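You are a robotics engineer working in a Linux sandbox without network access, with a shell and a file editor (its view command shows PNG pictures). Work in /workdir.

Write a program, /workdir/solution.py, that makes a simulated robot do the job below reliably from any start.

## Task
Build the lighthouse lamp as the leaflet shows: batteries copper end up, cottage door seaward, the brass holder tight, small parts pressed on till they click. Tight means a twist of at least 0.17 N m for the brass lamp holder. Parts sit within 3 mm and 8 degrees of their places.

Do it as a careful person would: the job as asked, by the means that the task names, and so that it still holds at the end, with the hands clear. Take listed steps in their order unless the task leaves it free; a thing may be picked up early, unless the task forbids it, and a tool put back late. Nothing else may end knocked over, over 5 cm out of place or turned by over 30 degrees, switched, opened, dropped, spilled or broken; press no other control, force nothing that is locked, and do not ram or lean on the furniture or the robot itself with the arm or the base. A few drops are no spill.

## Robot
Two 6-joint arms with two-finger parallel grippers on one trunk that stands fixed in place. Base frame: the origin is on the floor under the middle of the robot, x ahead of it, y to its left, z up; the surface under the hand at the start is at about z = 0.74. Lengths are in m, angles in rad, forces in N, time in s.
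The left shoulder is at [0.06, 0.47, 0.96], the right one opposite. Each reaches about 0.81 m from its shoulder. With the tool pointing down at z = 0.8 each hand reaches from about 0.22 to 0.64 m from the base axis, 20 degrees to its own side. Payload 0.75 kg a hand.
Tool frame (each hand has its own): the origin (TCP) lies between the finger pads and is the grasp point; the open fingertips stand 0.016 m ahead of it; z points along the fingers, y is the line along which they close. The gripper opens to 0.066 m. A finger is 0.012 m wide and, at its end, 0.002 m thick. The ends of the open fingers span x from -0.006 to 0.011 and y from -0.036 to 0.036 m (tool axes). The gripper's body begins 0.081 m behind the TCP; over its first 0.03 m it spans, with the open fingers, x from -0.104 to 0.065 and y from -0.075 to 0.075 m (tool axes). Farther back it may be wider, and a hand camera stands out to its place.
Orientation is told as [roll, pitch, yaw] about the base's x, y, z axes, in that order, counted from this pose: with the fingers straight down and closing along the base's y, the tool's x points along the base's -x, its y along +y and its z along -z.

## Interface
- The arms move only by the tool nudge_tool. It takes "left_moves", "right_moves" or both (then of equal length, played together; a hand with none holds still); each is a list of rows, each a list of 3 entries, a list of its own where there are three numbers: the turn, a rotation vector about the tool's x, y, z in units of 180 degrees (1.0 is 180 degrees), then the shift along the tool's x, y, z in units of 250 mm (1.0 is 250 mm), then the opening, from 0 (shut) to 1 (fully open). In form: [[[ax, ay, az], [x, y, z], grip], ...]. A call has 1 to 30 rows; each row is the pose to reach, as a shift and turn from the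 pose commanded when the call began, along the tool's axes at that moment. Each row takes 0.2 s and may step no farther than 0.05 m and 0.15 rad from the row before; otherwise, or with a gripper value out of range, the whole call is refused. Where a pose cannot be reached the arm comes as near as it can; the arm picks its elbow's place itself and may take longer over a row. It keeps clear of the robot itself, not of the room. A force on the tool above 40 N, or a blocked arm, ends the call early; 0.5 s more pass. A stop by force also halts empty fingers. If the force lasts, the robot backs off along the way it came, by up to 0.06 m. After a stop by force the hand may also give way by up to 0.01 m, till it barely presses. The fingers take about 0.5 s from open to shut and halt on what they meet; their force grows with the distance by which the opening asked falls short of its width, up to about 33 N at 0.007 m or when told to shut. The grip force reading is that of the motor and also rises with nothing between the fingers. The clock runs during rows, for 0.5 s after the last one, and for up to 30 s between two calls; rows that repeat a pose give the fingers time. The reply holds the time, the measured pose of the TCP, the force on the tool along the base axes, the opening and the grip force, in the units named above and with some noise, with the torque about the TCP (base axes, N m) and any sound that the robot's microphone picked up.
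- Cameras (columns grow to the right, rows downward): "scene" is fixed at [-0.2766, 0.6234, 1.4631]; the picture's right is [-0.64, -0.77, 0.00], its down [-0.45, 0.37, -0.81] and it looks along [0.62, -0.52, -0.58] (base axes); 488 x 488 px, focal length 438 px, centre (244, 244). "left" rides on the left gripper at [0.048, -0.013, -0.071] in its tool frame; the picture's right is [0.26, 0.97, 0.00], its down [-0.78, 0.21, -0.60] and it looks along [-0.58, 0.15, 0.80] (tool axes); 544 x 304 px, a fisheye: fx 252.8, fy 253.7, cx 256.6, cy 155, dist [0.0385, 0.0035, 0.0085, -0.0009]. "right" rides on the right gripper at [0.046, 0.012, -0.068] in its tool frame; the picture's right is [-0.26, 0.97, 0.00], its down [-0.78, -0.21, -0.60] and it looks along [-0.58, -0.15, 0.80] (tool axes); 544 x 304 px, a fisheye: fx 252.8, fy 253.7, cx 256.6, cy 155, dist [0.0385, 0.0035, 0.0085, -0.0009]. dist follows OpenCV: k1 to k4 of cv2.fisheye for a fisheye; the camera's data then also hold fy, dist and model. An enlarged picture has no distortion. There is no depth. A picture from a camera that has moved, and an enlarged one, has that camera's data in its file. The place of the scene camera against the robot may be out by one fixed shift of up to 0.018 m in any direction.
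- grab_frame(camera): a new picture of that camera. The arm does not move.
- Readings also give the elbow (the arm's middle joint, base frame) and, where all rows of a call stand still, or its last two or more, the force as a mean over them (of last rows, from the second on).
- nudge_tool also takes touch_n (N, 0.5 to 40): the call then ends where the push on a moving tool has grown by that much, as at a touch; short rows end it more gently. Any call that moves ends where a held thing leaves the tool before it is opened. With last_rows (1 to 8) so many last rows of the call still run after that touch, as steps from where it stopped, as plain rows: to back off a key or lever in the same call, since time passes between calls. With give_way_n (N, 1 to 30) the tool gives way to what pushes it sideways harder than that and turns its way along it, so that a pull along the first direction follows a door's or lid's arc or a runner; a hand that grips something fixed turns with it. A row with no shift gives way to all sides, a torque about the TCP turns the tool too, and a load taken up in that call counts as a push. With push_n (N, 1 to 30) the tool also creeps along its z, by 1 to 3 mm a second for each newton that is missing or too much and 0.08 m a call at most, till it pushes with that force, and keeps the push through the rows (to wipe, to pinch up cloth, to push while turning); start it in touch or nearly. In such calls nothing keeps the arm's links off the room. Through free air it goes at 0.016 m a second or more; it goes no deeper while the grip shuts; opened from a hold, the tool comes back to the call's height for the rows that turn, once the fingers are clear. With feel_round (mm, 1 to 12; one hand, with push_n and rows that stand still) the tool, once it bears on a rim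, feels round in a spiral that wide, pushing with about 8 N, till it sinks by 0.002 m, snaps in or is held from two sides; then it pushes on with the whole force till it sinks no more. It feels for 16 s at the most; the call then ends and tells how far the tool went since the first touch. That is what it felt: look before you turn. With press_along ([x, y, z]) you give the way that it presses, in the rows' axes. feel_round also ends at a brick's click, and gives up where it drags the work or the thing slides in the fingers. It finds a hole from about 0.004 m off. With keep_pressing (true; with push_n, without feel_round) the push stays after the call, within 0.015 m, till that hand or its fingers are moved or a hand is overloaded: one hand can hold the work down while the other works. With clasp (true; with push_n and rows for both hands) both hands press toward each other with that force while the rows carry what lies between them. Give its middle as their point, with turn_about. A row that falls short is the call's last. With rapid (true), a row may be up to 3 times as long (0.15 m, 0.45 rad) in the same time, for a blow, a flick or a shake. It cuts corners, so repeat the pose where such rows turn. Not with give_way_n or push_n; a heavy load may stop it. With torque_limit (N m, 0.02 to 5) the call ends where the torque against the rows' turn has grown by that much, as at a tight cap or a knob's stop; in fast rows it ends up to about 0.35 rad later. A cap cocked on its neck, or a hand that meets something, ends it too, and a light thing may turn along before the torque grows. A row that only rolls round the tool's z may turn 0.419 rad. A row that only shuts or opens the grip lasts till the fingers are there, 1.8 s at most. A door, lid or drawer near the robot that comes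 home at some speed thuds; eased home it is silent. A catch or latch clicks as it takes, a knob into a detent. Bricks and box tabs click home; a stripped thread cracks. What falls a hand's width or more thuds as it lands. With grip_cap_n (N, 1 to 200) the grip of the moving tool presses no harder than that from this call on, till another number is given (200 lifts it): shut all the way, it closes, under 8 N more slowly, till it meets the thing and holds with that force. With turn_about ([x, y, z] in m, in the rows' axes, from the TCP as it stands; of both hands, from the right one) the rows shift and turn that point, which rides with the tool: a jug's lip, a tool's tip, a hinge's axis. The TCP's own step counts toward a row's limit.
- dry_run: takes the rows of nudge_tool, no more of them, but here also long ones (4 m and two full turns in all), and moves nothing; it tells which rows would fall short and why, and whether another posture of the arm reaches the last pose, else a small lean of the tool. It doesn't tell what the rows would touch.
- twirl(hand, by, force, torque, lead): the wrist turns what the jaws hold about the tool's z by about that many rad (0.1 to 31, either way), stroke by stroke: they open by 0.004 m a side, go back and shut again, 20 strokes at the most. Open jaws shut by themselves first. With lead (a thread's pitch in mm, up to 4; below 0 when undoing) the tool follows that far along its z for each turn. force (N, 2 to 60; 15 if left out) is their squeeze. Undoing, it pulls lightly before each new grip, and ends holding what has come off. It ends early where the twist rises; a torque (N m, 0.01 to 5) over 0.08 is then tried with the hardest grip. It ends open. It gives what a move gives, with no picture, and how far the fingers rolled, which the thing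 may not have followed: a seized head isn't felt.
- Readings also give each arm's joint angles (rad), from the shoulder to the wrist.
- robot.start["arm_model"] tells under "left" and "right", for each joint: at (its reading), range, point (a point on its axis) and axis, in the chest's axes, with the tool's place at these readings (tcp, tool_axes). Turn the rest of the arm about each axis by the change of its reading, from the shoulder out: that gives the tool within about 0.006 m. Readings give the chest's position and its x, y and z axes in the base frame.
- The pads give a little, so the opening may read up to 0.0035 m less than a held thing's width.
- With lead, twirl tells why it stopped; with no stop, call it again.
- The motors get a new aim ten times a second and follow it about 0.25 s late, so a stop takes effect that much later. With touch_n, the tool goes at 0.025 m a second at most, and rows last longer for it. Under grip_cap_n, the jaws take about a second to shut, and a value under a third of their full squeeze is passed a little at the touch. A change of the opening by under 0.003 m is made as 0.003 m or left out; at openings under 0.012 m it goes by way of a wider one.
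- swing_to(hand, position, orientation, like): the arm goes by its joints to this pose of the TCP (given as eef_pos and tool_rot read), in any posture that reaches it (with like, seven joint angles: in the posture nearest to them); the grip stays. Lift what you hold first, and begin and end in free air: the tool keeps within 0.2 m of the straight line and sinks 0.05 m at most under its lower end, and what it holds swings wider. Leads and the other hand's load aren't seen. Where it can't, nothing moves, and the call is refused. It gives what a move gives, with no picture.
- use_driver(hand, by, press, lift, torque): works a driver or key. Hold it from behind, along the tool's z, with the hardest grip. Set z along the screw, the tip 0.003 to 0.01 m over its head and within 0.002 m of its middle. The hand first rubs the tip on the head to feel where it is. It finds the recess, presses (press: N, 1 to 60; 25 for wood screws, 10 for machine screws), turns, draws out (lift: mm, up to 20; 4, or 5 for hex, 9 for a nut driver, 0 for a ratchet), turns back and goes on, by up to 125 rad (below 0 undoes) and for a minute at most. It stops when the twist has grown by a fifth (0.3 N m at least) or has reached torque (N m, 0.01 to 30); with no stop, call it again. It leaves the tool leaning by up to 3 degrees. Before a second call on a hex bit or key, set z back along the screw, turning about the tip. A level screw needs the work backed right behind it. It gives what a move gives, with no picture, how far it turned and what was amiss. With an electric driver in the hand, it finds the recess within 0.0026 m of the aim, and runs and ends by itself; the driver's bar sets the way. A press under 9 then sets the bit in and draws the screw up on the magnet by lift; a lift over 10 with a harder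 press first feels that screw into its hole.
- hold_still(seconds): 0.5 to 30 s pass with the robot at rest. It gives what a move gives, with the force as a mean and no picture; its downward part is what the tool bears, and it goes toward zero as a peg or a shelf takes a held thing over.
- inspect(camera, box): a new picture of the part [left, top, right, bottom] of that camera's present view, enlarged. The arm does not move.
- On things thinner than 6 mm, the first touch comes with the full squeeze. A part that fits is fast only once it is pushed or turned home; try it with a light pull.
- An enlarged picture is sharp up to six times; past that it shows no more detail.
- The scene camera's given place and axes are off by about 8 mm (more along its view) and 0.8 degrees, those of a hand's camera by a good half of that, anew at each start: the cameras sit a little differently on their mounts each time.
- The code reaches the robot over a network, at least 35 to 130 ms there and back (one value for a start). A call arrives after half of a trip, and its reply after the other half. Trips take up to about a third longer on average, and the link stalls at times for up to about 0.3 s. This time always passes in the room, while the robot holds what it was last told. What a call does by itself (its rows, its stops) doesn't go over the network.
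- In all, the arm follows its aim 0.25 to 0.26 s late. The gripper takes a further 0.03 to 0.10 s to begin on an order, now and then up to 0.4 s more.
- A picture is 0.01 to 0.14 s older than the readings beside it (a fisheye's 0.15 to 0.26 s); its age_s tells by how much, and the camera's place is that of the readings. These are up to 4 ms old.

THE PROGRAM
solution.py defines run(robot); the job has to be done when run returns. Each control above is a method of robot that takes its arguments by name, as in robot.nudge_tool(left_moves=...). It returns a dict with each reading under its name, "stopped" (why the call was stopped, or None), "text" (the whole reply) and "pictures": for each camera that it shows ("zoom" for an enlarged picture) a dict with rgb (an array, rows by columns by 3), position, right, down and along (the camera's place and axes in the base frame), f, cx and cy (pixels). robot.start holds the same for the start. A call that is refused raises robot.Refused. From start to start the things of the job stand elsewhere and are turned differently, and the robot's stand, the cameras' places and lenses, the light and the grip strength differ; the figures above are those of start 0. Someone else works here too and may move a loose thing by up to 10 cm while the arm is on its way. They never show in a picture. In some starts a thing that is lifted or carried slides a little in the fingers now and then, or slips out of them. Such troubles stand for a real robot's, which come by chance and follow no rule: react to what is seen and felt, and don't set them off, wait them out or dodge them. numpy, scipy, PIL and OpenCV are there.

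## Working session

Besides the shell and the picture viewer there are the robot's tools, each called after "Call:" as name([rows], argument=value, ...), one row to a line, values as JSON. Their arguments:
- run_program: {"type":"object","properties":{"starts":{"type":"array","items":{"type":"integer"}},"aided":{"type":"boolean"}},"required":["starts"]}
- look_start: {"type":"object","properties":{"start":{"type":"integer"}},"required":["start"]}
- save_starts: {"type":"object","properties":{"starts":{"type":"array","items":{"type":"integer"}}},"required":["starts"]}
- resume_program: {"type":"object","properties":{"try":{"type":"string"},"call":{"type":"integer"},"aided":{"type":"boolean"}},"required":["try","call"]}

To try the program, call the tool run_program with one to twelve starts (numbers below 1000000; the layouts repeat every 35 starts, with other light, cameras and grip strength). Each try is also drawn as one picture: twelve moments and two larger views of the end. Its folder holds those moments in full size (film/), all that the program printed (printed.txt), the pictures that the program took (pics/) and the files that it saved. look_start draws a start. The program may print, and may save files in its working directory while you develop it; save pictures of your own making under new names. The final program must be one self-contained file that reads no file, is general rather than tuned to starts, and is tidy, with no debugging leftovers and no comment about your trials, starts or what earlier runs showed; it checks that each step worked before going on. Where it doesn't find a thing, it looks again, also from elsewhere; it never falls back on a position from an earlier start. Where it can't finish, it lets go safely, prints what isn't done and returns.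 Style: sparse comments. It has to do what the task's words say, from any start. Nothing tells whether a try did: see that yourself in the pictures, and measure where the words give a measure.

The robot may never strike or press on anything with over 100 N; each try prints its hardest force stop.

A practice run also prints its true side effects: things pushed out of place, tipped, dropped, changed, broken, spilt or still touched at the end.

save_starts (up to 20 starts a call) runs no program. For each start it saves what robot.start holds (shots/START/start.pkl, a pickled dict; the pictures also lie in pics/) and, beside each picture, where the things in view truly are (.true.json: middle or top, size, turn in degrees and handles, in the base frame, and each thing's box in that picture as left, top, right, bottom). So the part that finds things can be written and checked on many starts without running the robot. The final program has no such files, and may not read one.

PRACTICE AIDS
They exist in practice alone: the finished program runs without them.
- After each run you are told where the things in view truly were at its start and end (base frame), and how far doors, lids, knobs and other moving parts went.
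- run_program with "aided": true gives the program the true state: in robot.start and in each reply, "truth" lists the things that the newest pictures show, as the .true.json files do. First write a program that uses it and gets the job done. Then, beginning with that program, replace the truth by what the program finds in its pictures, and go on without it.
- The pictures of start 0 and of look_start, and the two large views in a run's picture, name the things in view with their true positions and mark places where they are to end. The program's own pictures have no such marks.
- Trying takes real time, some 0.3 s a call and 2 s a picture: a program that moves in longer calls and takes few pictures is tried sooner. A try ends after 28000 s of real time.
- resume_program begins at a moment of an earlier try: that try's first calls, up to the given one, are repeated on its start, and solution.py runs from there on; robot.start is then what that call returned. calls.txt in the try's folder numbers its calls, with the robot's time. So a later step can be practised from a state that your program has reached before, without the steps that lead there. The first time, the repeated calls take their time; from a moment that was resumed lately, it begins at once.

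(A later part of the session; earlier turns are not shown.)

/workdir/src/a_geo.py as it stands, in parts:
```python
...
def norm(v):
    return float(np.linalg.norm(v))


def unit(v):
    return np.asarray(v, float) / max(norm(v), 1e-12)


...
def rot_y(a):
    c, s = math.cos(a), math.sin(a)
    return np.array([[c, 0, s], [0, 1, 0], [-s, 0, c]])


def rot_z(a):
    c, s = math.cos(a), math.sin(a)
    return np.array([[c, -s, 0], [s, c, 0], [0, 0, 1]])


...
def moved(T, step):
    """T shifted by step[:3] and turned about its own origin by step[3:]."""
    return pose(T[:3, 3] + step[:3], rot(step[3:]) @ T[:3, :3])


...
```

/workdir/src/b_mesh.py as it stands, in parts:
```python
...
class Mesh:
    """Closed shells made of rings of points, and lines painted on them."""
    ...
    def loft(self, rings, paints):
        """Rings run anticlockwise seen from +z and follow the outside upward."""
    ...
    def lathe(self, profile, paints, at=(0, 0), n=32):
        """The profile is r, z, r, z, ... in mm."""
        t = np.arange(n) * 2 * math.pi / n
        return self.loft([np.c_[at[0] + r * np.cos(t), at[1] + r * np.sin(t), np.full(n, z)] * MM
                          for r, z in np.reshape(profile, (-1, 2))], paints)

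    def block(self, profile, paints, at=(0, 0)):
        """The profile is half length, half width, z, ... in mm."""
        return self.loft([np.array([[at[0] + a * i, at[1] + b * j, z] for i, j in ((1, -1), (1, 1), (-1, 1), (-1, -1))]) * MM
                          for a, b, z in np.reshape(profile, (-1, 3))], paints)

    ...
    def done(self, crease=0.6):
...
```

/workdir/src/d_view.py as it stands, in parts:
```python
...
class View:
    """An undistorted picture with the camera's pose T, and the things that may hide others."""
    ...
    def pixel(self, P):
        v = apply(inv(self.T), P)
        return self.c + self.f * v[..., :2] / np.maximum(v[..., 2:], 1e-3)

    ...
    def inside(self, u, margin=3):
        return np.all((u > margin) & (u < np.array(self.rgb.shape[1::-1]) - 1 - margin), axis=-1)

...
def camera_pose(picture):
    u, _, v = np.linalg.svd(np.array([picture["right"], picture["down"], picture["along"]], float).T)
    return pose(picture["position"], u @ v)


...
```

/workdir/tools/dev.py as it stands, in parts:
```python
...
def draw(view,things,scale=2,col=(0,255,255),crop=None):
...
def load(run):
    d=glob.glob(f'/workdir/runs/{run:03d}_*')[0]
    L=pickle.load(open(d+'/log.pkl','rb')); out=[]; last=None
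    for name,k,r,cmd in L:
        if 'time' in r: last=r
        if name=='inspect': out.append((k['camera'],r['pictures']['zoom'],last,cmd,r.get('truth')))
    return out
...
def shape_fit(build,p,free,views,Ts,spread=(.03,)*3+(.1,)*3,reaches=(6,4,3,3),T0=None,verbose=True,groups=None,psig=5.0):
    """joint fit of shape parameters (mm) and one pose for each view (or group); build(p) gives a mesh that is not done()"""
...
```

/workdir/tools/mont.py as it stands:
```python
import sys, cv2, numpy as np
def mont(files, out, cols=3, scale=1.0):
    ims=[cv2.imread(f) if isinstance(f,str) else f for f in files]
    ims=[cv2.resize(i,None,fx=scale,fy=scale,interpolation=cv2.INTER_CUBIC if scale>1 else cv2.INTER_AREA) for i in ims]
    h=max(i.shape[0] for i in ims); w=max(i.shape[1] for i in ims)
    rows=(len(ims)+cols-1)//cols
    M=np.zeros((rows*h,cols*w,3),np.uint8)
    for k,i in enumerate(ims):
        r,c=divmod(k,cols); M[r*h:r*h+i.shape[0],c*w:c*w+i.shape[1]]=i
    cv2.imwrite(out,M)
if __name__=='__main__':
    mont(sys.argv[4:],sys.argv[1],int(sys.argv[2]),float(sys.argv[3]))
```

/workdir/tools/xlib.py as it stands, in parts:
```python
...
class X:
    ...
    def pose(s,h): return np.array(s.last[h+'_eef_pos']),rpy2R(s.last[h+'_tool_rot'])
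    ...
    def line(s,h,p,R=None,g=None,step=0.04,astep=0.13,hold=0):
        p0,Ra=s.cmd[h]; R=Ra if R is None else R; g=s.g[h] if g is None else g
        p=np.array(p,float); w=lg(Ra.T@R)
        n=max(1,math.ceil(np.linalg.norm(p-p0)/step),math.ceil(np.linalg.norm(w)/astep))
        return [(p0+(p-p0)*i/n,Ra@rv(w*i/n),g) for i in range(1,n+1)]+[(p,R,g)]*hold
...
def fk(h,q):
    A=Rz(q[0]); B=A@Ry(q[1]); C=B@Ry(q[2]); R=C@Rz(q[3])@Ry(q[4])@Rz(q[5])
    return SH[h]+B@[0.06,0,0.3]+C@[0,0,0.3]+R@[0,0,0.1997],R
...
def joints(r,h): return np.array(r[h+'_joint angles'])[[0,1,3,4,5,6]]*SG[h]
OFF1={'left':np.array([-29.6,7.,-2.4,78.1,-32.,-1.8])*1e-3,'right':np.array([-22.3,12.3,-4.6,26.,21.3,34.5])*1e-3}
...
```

View /workdir/v/a.png

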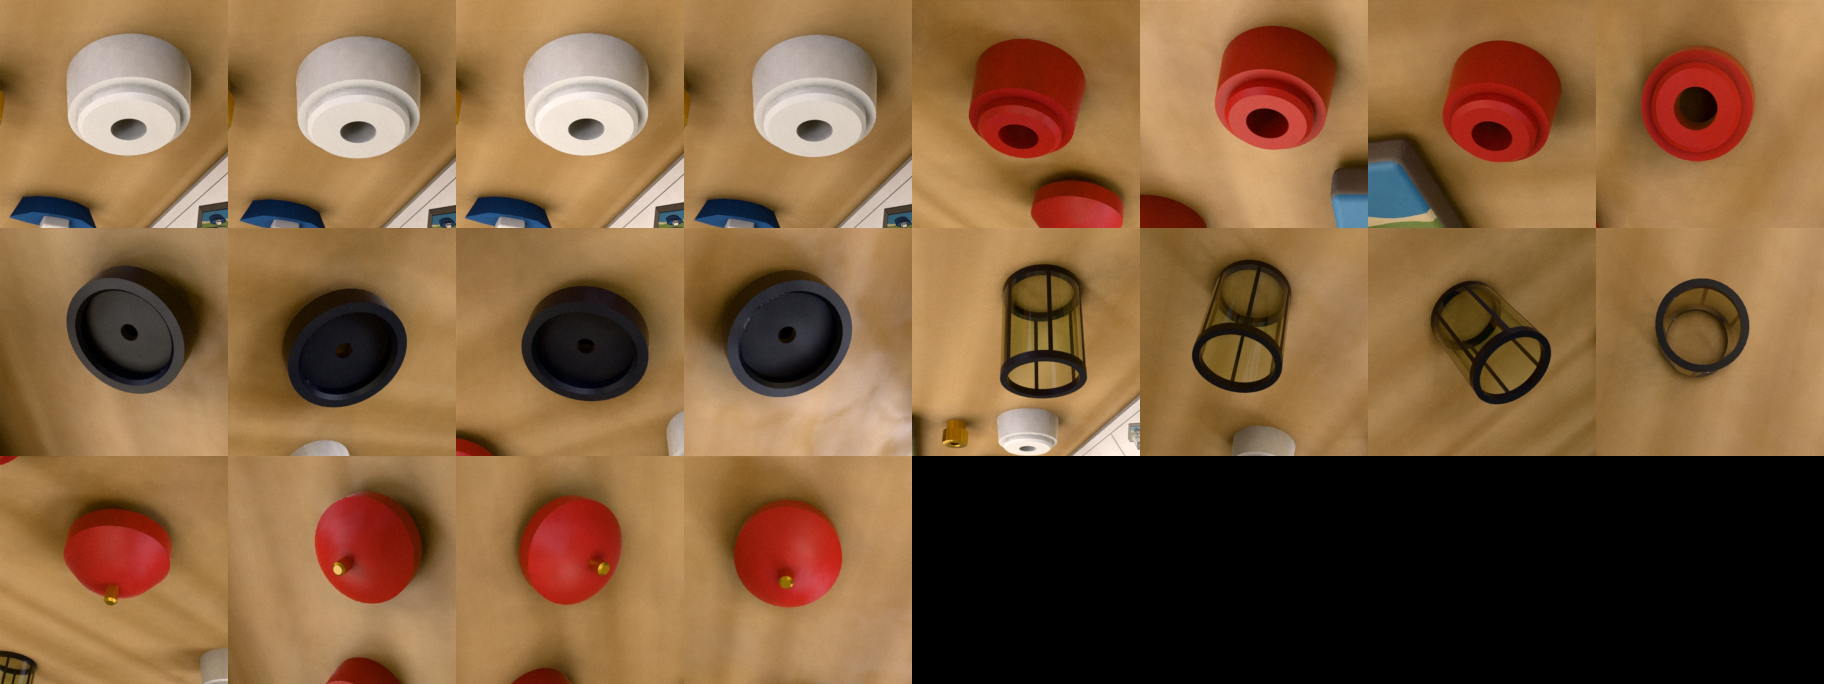

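View /workdir/v/b.png

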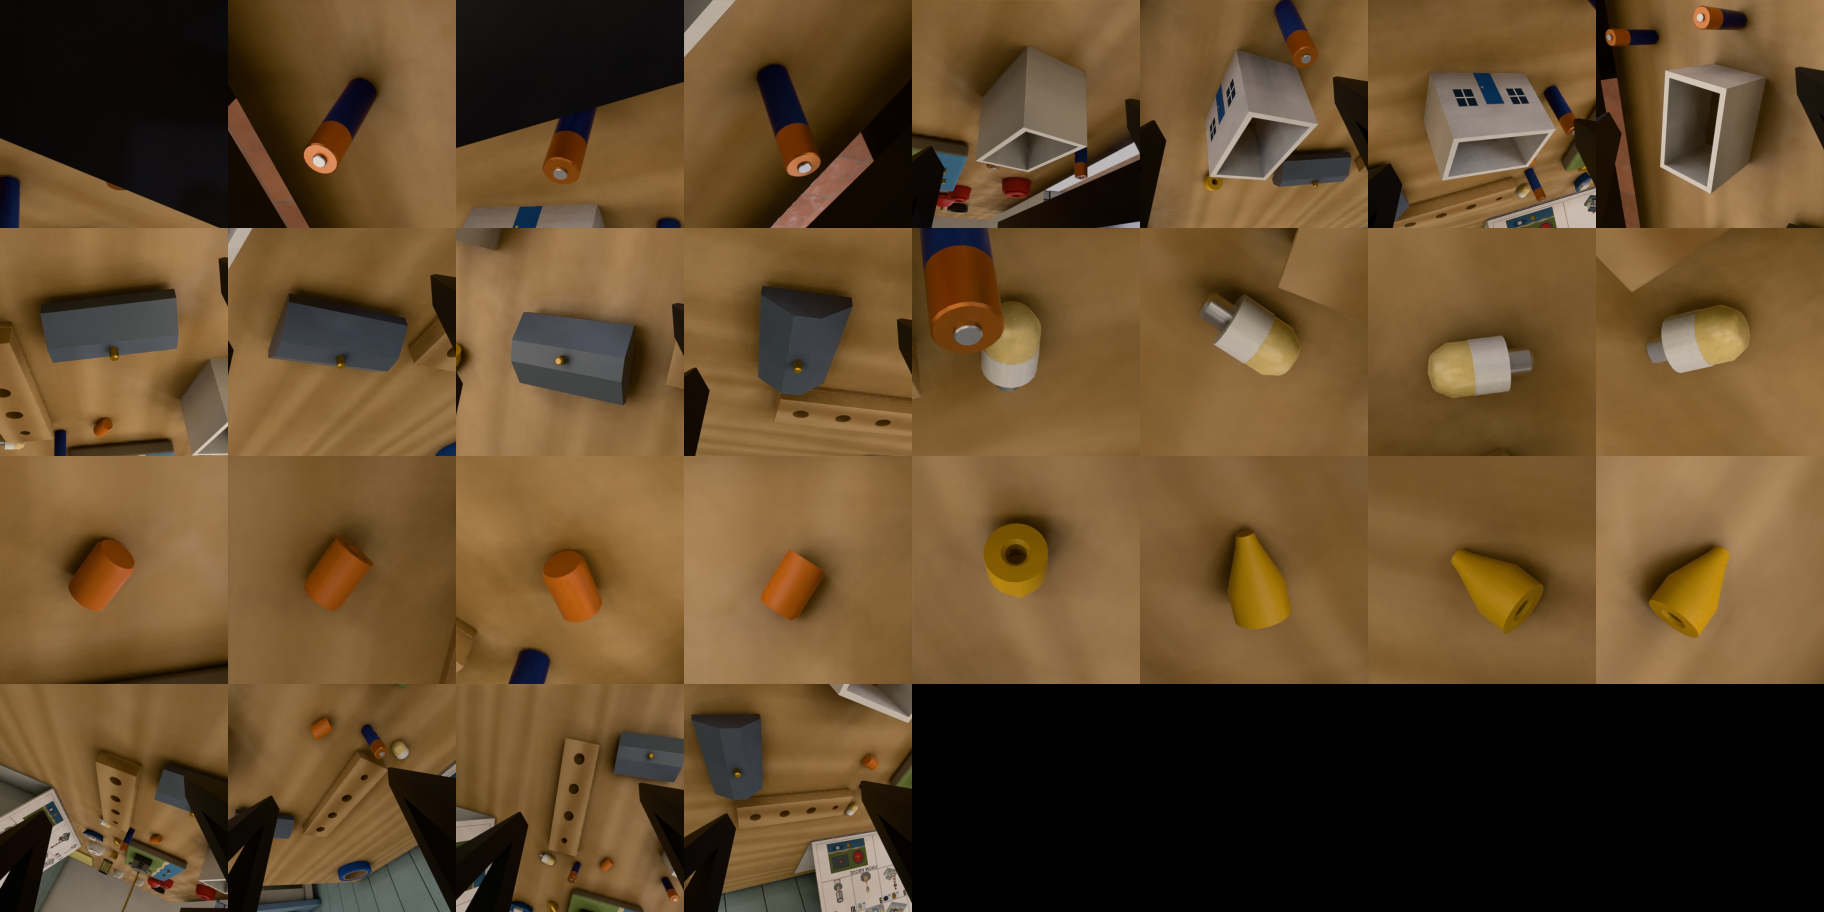

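View /workdir/v/c.png

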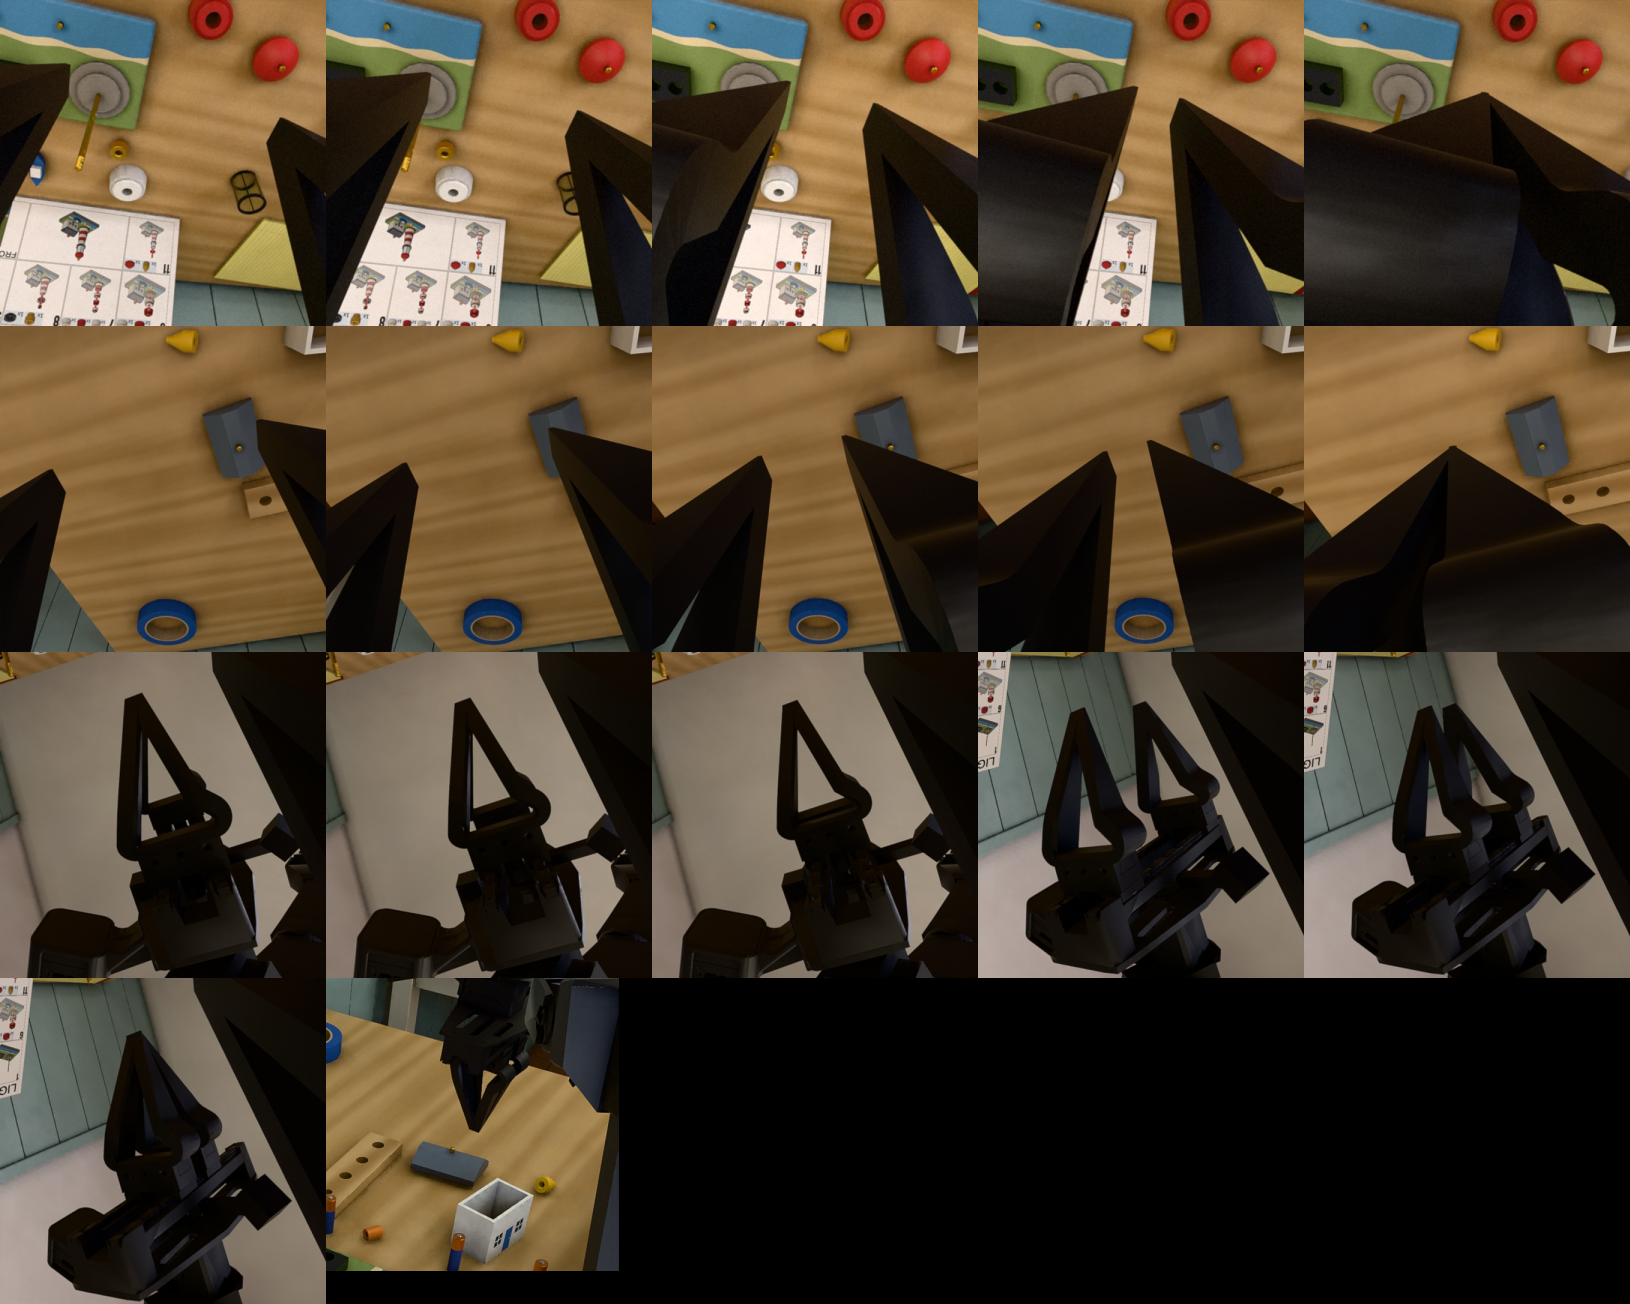

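```bash
cd /workdir/exp; cat > parts1.py <<'E'
import sys; sys.path.insert(0,'/workdir/tools')
from dev import *
import xlib, base3
CAM={'left':np.array([-3.,1.8,5.5,-4.8,.6,.7])*1e-3,'right':np.array([3.5,-6.8,4.5,-1.8,-4.2,-3.2])*1e-3}
def true_view(d):
    h,pic,l,cmd,t=d; q=xlib.joints(l,h)
    return View(pic,pose(*xlib.fk(h,q+xlib.OFF1[h]))@inv(pose(*xlib.fk(h,q)))@camera_pose(pic)@moved(np.eye(4),CAM[h]))
D=load(8); N=pickle.load(open(glob.glob('/workdir/runs/008*/names.pkl')[0],'rb'))
B1=pose([.385+.0294,.095+.0547,.74],rot_z(-.0081))
def views(name): return [true_view(d) for d,n in zip(D,N) if n==name]
def views7(P,idx=range(0,70)):
    D7=load(7); p,Ts=pickle.load(open('/workdir/exp/base3.pkl','rb')); out=[]
    for i in idx:
        v=View(D7[i][1],B1@inv(Ts[i])@camera_pose(D7[i][1])); u=v.pixel(P)
        if v.inside(u,40) and v.rgb[int(u[1])-20:int(u[1])+20,int(u[0])-20:int(u[0])+20].sum(-1).mean()>200: out.append(v)
    return out
def G(p): return type('g',(),p)
def ring(p):
    g=G(p); return Mesh().lathe([g.hr,g.h,g.hr,0,g.R,0,g.R2,g.h1,g.R3,g.h1,g.R3,g.h-g.cz,g.R3-g.cr,g.h,g.hr,g.h],'w')
def gallery(p):
    g=G(p); return Mesh().lathe([g.hr,g.hf,g.hr,0,g.Rb,0,g.R,g.h1,g.R,g.h,g.ri+g.cr,g.h,g.ri,g.h-g.cz,g.ri,g.hf,g.hr,g.hf],'k')
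def glass(p):
    g=G(p); return Mesh().lathe([g.ri,0,g.R,0,g.R,g.h1,g.ri,g.h1,g.ri,0],'k').lathe([g.ri,g.h2,g.R,g.h2,g.R,g.h,g.ri,g.h,g.ri,g.h2],'k')
def dome(p):
    g=G(p); return Mesh().lathe([0,0,g.r0,0,g.r0,g.z0,g.r1,g.z0,g.R,g.z1,g.r2,g.z2,g.r3,g.z3,g.pr,g.z4,g.pr,g.h-.7,g.pr-.7,g.h,0,g.h],['r']*7+['b']*3)
def battery(p):
    g=G(p); return Mesh().lathe([0,0,g.R,0,g.R,g.z1,g.R,g.z2,g.r,g.z2,g.r,g.h,0,g.h],['n','n','c','c','s','s'],n=24)
def holder(p):
    g=G(p); return Mesh().lathe([0,0,g.r0,0,g.r0,g.z0,g.R,g.z0,g.R,g.h,g.hr+g.c,g.h,g.hr,g.h-g.c,g.hr,g.h-8,0,g.h-8],'b',n=24)
def bulb(p):
    g=G(p); return Mesh().lathe([0,0,g.r0,0,g.r0,g.z0,g.R,g.z0,g.R,g.z1,g.R,g.z2,g.r3,g.z3,g.r4,g.h,0,g.h],['s','s','w','w','y','y','y','y'],n=24)
def chimney(p):
    g=G(p); return Mesh().lathe([0,7,g.hr,7,g.hr,0,g.R,0,g.R,g.h,0,g.h],'o',n=24)
def buoy(p):
    g=G(p); return Mesh().lathe([0,7,g.hr,7,g.hr,g.c,g.hr+g.c,0,g.R,0,g.r1,g.z1,g.r2,g.z2,g.r3,g.h,0,g.h],'y',n=24)
def finial(p):
    g=G(p); return Mesh().lathe([0,7,g.hr,7,g.hr,g.c,g.hr+g.c,0,g.R,0,g.R,g.z1,g.r2,g.z2,g.r3,g.h,0,g.h],'b',n=24)
def cottage(p):
    g=G(p); m=Mesh().block([g.ai,g.bi,g.h,g.ai,g.bi,0,g.a,g.b,0,g.a,g.b,g.h,g.ai,g.bi,g.h],'w')
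    box=lambda x0,x1,z0,z1: m.line([[x0,-g.b,z0],[x0,-g.b,z1],[x1,-g.b,z1],[x1,-g.b,z0],[x0,-g.b,z0]],(0,-1,0))
    box(-g.dw,g.dw,.5,g.dh)
    for s in (-1,1): box(s*g.w0,s*g.w1,g.z0,g.z1)
    return m
def roof(p):
    g=G(p); m=Mesh().block([0,0,0,g.a0,g.b0,0,g.a0,g.b0,g.z0,g.a,g.b,g.z0,g.a,g.b,g.z1,g.a,g.b2,g.z2,g.a,g.b3,g.z3,0,0,g.z3],'g')
    m.crease=.25
    return m.lathe([0,g.z3-1,g.pr,g.z3-1,g.pr,g.h-.7,g.pr-.7,g.h,0,g.h],'b',(g.px,0),24)
def up(x,y,yaw=0): return pose([x,y,.74],rot_z(math.radians(yaw)))
def lying(x,y,z,yaw,L,tilt=90):
    R=rot_z(math.radians(yaw))@rot_y(math.radians(tilt)); return pose(np.array([x,y,z])-R[:,2]*L/2*MM,R)
def do(name,build,p,fix,V,T,tilt=.01,rs=(14,10,8,6,4,3,3),sz=.0015,pre=True):
    m=build(p); m.done(getattr(m,'crease',.6))
    Ts=[Fit(v,m,T,[.004,.004,sz,tilt,tilt,max(tilt,.05)],(40,30,20,12,8)).T if pre else T for v in V]
    print(name,end=': '); p,Ts=shape_fit(build,p,[k for k in p if k not in fix],V,Ts,spread=[.003,.003,sz,tilt,tilt,max(tilt,.05)],T0=[T]*len(V),reaches=rs,psig=2)
    m=build(p); m.done(getattr(m,'crease',.6))
    print('    ',np.mean([gap(a,T) for a in Ts],0)*1e3)
    out=[]
    for v,a in list(zip(V,Ts))[1::2][:2]:
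        im=draw(v,[(m,a)],2,crop=20); s=400/max(im.shape[:2]); out.append(cv2.resize(im,None,fx=s,fy=s,interpolation=cv2.INTER_AREA))
    return out
if __name__=='__main__':
    I=[]
    for R,x,y in ((29.5,.583,.261),(27.5,.236,.201),(25.5,.499,.581),(23.5,.327,.309),(21.5,.398,.54)):
        o=do('ring',ring,dict(R=R,R2=R-2,h1=23,R3=R-6.5,h=28,cz=1.5,cr=1.5,hr=8),['R'],views(f'ring{int(2*R)}'),up(x,y))
        if R==23.5: I+=o
    I+=do('gallery',gallery,dict(R=28,Rb=27,h1=5,h=19,ri=22,cr=1.5,cz=1.5,hf=10,hr=3.7),['R','h1'],views('gallery'),up(.309,.521))
    I+=do('glass',glass,dict(R=21,ri=17.5,h1=3,h2=51,h=54),['h'],views('glass'),up(.549,.442))
    I+=do('dome',dome,dict(r0=16,z0=5,r1=23,R=25,z1=16,r2=17,z2=23,r3=8,z3=29,z4=31,pr=2.3,h=38),['R','r0','h'],views('dome'),up(.355,.395))
    I+=do('battery',battery,dict(R=7.1,z1=33,z2=49,r=2.6,h=50.3),['h'],views('battery')[1:],up(.228,-.027))
    V=views7(np.array([.517,.239,.751])); I+=do('holder',holder,dict(r0=9,z0=8,R=11.7,h=22,hr=4,c=1),['h'],V,up(.517,.239),sz=.0005,rs=(5,4,3,3))
    I+=do('cottage',cottage,dict(a=39,b=25,ai=35.5,bi=21.5,h=59,dw=6,dh=32,w0=15,w1=28,z0=22,z1=35),['a'],views('cottage'),up(.313,-.096,-102))
    I+=do('roof',roof,dict(a0=34,b0=20,z0=5,a=43,b=28,z1=11,b2=16,z2=23,b3=3,z3=30,pr=2.3,h=37,px=0),['a','a0','b0'],views('roof'),up(.415,-.207,4))
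    mont(I,'/workdir/v/a.png',4)
E
python3 parts1.py
```

```text
ring: rms 0.558 R2=27.25 h1=22.14 R3=22.77 h=26.41 cz=4.57 cr=0.01 hr=5.66
     [  6.003   -2.7023  -4.9093 -17.9692  -3.3501 -18.7356]
ring: rms 0.432 R2=25.49 h1=22.36 R3=20.92 h=28.55 cz=2.02 cr=2.04 hr=7.99
     [ 5.1217  1.8964 -8.0097  3.5596  0.9017 -7.7428]
ring: rms 0.291 R2=23.44 h1=22.35 R3=18.81 h=28.47 cz=2.10 cr=2.03 hr=7.92
     [ 7.6946 -1.0841 -7.187  -6.7223  0.7615  3.8734]
ring: rms 0.365 R2=21.52 h1=22.49 R3=16.97 h=28.70 cz=2.07 cr=2.08 hr=8.06
     [ 5.9889  1.0439 -7.1408  0.3472  1.4128  8.8825]
ring: rms 0.284 R2=19.45 h1=22.48 R3=14.81 h=28.61 cz=2.16 cr=2.04 hr=7.98
     [ 6.4213 -0.6219 -7.4062 -6.6658  1.1181  0.8636]
gallery: rms 0.503 Rb=26.98 h=18.46 ri=21.69 cr=1.77 cz=1.95 hf=11.56 hr=4.03
     [ 6.4197  0.3366 -3.2337 -5.0852  0.6278  3.8893]
glass: rms 0.414 R=21.16 ri=17.89 h1=3.95 h2=50.19
     [ 6.6924 -1.6386 -4.5396 -4.6515  2.1094 -5.8516]
dome: rms 0.372 z0=7.01 r1=24.95 z1=16.11 r2=17.58 z2=24.55 r3=8.72(±1.7) z3=30.17(±1.1) z4=30.30 pr=2.98
     [  4.6939   0.8698  -3.8939  -2.1444   4.2356 -23.0735]
battery: rms 0.419 R=6.66 z1=33.43 z2=48.20 r=2.27
     [  0.7434   1.0078  -1.0644   0.0435  11.7513 -26.9095]
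holder: rms 0.551 r0=6.86 z0=5.03 R=11.06 hr=3.74 c=0.04
     [ 1.9795 -3.6419 -0.0419  5.5284 -6.6987  1.565 ]
cottage: rms 0.283 b=25.14 ai=34.74 bi=20.81 h=58.58 dw=6.62 dh=31.44 w0=14.12 w1=27.47 z0=23.90 z1=32.56
     [-1.7311  0.1261 -4.1769 -1.0309  4.2326 -4.2932]
roof: rms 0.425 z0=1.93(±0.6) b=27.85 z1=9.59(±0.6) b2=8.67(±0.9) z2=23.10(±0.9) b3=0.08 z3=30.12(±0.6) pr=2.87 h=31.14(±0.6) px=-0.21
     [ -2.0415  -2.5138  -1.3956 -22.8084   2.8217 -10.1867]
```

View /workdir/v/a.png

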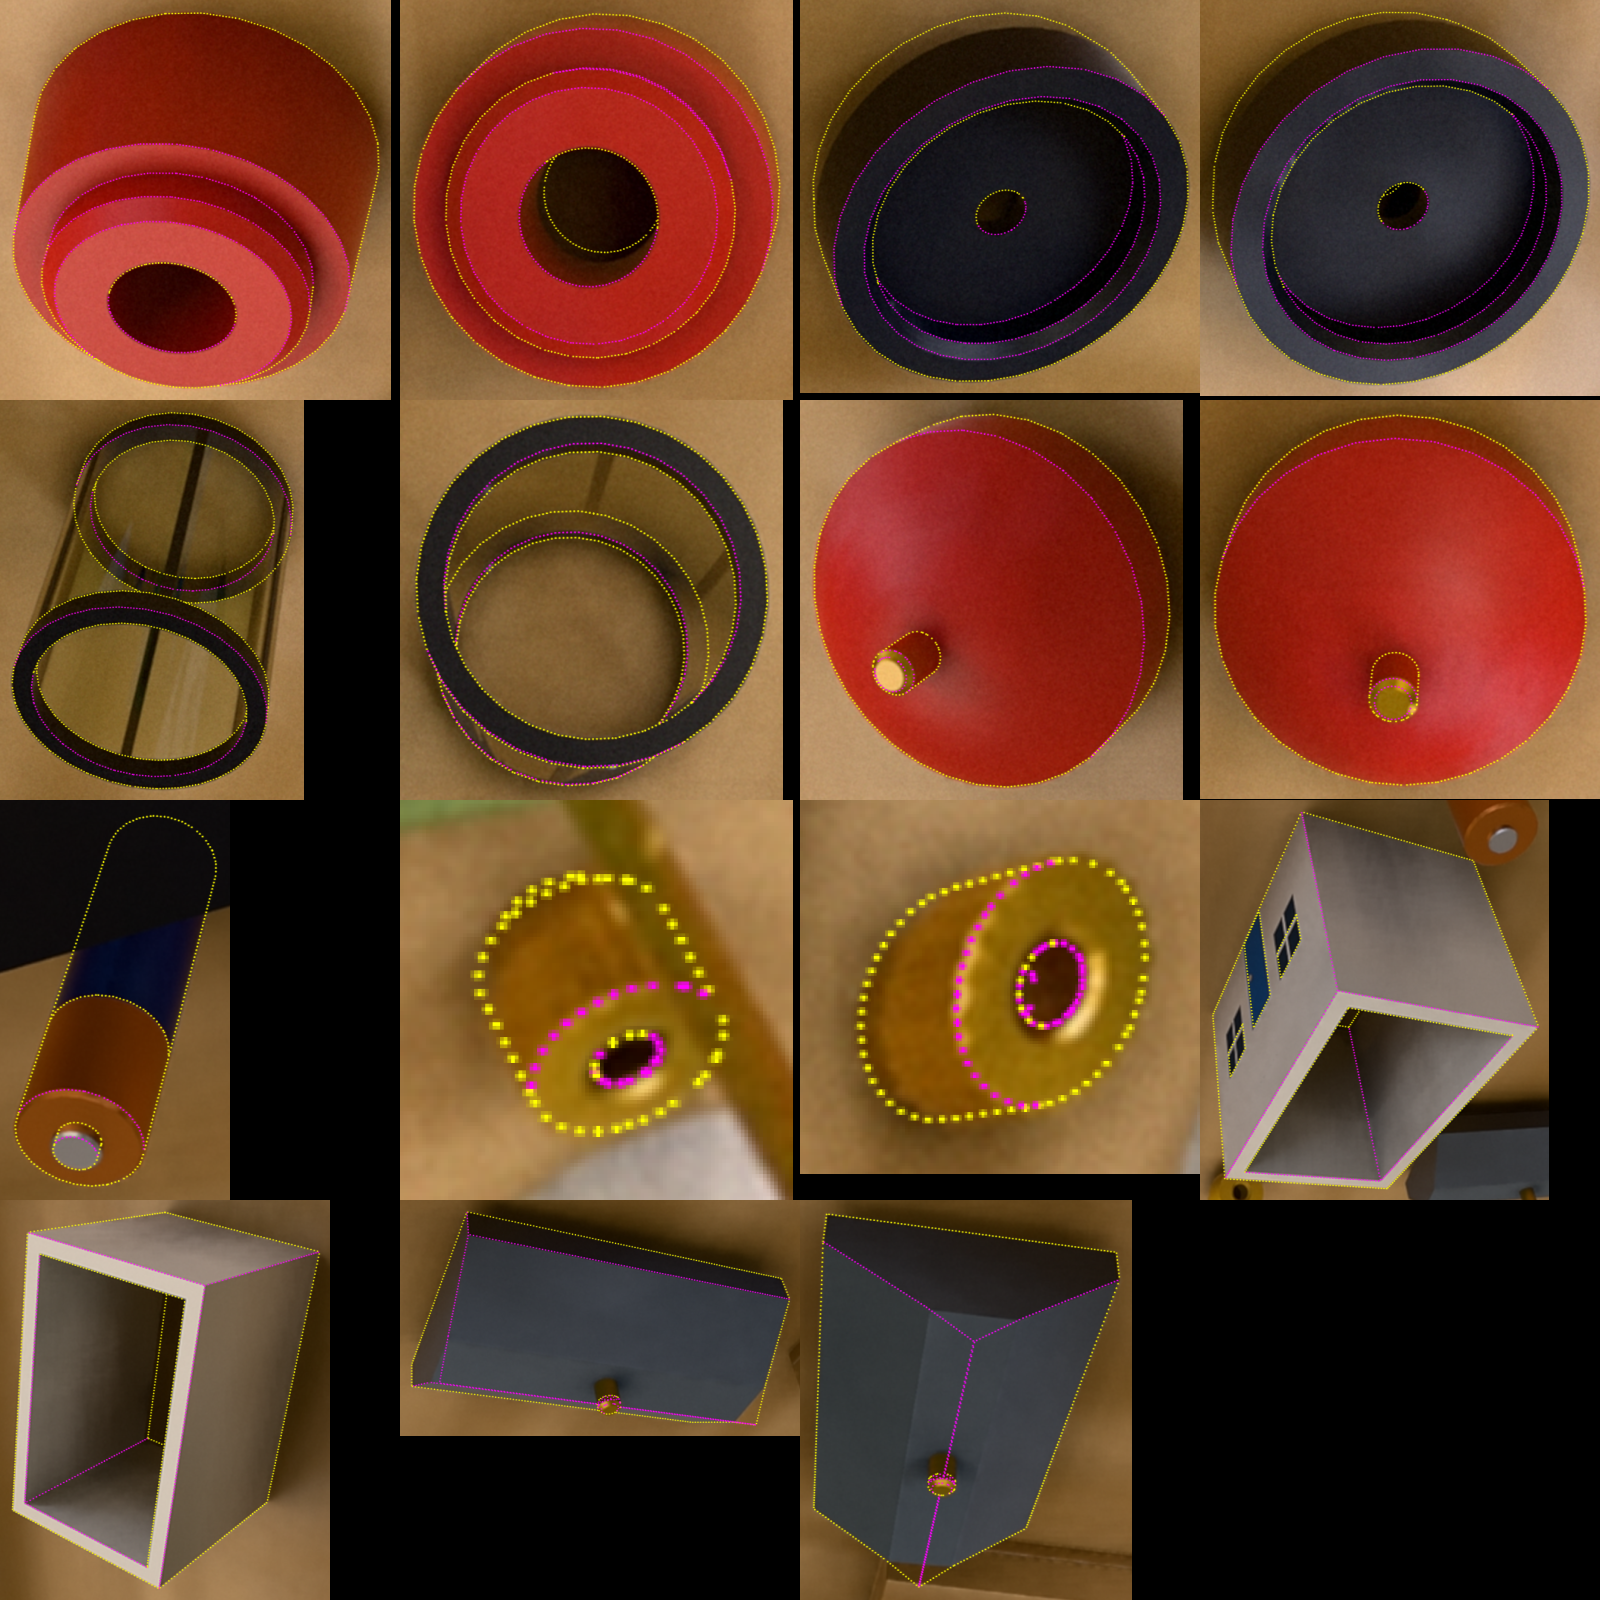

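```bash
cd /workdir/exp; cat > parts2.py <<'E'
from parts1 import *
def roof(p):
    g=G(p); m=Mesh().block([0,0,0,g.a0,g.b0,0,g.a0,g.b0,g.z0,g.a,g.b,g.z0,g.a,g.b,g.z1,g.a,g.b2,g.z2,0,0,g.z2],'g')
    m.crease=.25
    return m.lathe([0,g.z2-1,g.pr,g.z2-1,g.pr,g.h-.7,g.pr-.7,g.h,0,g.h],'b',(g.px,0),24)
def jig(p):
    g=G(p); m=Mesh().block([0,0,0,g.a,g.b,0,g.a,g.b,g.h,0,0,g.h],'j'); t=np.linspace(0,2*np.pi,25)
    for x,r in ((g.x0,g.r0),(g.x1,g.r1),(g.x2,g.r2),(g.x3,g.r3)): m.line(np.c_[x+r*np.cos(t),r*np.sin(t),t*0+g.h])
    return m
def boat(p):
    g=G(p)
    def hull(a,c,b,z): return np.array([[a,0,z],[c,b,z],[-c,b,z],[-a,0,z],[-c,-b,z],[c,-b,z]])*MM
    m=Mesh().loft([hull(0,0,0,0),hull(g.a0,g.c0,g.b0,0),hull(g.a,g.c,g.b,g.z1),hull(0,0,0,g.z1)],'u')
    m.crease=.3
    return m.block([0,0,g.z1-1,g.ca,g.cb,g.z1-1,g.ca,g.cb,g.h,0,0,g.h],'w',(g.cx,0))
def tri(V,test):
    A=np.zeros((3,3)); b=np.zeros(3)
    for v in V:
        c=v.rgb.astype(float)+1; n,lab,st,ce=cv2.connectedComponentsWithStats(test(c).astype(np.uint8))
        k=1+np.argmax(st[1:,4]/(50+np.linalg.norm(ce[1:]-272,axis=1))); d=unit(v.ray(ce[k])); M=np.eye(3)-np.outer(d,d); A+=M; b+=M@v.T[:3,3]
    return np.linalg.solve(A,b)
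def search(V,m,make,args):
    return max(((sum(Fit(v,m,make(a),[.003]*3+[.05]*3,(30,15,8,4)).score for v in V),a) for a in args))
if __name__=='__main__':
    I=[]
    I+=do('roof',roof,dict(a0=34,b0=20,z0=7,a=43,b=28,z1=15,b2=8.5,z2=29,pr=2.9,h=37,px=0),['a','a0','b0','h'],views('roof'),up(.415,-.207,4))
    p=dict(r0=4,z0=7,R=8,z1=16,z2=23,r3=6,z3=28,r4=2.5,h=30)
    I+=do('bulb',bulb,p,['h'],views('bulb')[1:],lying(.538,-.004,.748,search(views('bulb')[1:],bulb(p).done(),lambda a:lying(.538,-.004,.748,a,30),range(0,360,20))[1],30),tilt=.1)
    V=views('chimney'); c=tri(V,lambda c:(c[...,0]>1.9*c[...,1])&(c[...,0]>90)); p=dict(hr=3,R=7,h=20)
    a=search(V,chimney(p).done(),lambda a:lying(*c,a,20),range(0,360,20)); print(c,a)
    I+=do('chimney',chimney,p,['R','hr'],V,lying(*c,a[1],20),tilt=.1)
    V=views('buoy'); c=tri(V,lambda c:(c[...,1]>4*c[...,2])&(c[...,0]>90)); p=dict(hr=3,c=1.2,R=10,r1=10,z1=12,r2=3,z2=28,r3=2.5,h=30)
    a=search(V,buoy(p).done(),lambda a:lying(*c,a,26,100),range(0,360,15)); print(c,a)
    I+=do('buoy',buoy,p,['R'],V,lying(*c,a[1],26,100),tilt=.15)
    V=views7(np.array([.512,.101,.747])); p=dict(hr=3,c=1,R=7,z1=12,r2=4.5,z2=17,r3=1,h=20)
    a=search(V[:6],finial(p).done(),lambda a:lying(.514,.098,.747,a,20),range(0,360,20)); print(a)
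    I+=do('finial',finial,p,['h'],V,lying(.514,.098,.747,a[1],20),tilt=.1,rs=(5,4,3,3),pre=False)
    V=views7(np.array([.58,.125,.75])); c=tri(V[:20],lambda c:(c[...,2]>2.2*c[...,0])&(c[...,2]>60)&(c[...,2]>1.5*c[...,1])); p=dict(a0=22,c0=9,b0=7,a=30,c=11,b=10,z1=13,ca=9,cb=6.5,h=21,cx=0)
    a=search(V[:6],boat(p).done(.3),lambda a:up(.582,.125,a),range(-40,40,10)); print(c,a)
    I+=do('boat',boat,p,[],V,up(.582,.125,a[1]),rs=(10,8,6,5,4,3,3))
    p=dict(a=90,b=18,h=18,x0=-66,x1=-22,x2=22,x3=66,r0=7,r1=7,r2=7,r3=4.5); V=views('jig')
    a=search(V,jig(p).done(),lambda a:up(.508,-.12,a),range(70,115,5)); print(a)
    I+=do('jig',jig,p,[],V,up(.508,-.12,a[1]),rs=(20,14,10,8,6,5,4,3,3))
    mont(I,'/workdir/v/a.png',4)
E
python3 parts2.py
```

```text
roof: rms 0.322 z0=7.35 b=27.90 z1=15.28 b2=7.99 z2=29.37 pr=2.84 px=-0.13
     [-1.9386 -2.5047 -6.9415 -7.3056  4.4198 -8.3573]
bulb: rms 0.69 r0=4.01 z0=6.91 R=8.13 z1=17.13 z2=23.15 r3=4.76 z3=28.95 r4=-3.43
     [  1.1101  -1.4312  -9.6252 -41.2133 -29.304   38.4275]
[ 0.431  -0.0262  0.7409] (2.8886508224559333, 40)
chimney: rms 0.509 h=18.78
     [ -0.0845  -2.3129   8.0584  51.8249  -3.1143 324.4594]
[ 0.2924 -0.2377  0.7423] (2.7562864866411574, 255)
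buoy: rms 0.324 hr=3.43 c=1.25 r1=9.96 z1=11.08 r2=4.00 z2=25.94(±0.2) r3=2.96 h=30.00
     [ -0.2423  -2.7067   3.117  162.4028 -73.5884 -69.3188]
(5.113233123751273, 320)
finial: rms 0.395 hr=3.31 c=2.77 R=6.19 z1=11.44 r2=3.49 z2=17.17(±0.2) r3=0.84
     [   0.6161    2.7804   -0.0697   -3.4174   -9.0971 -146.9986]
[0.4905 0.1003 0.8195] (5.665407158727629, 0)
boat: rms 0.531 a0=22.44(±0.2) c0=8.15(±0.2) b0=7.39 a=33.15 c=13.63 b=10.30 z1=14.90 ca=12.11 cb=7.43 h=20.13(±0.2) cx=-1.64
     [ -3.4649   0.0868  -0.9202   2.0988  -1.9471 -35.3884]
(2.4249748796799815, 90)
jig: rms 0.341 a=88.82(±0.3) b=24.55 h=14.43 x0=-65.00(±0.2) x1=-21.47 x2=21.94 x3=65.34(±0.2) r0=7.55 r1=7.50 r2=7.49 r3=4.71
     [  0.5837  -4.3995  -1.1087  -2.0891 -15.1629  -0.368 ]
```

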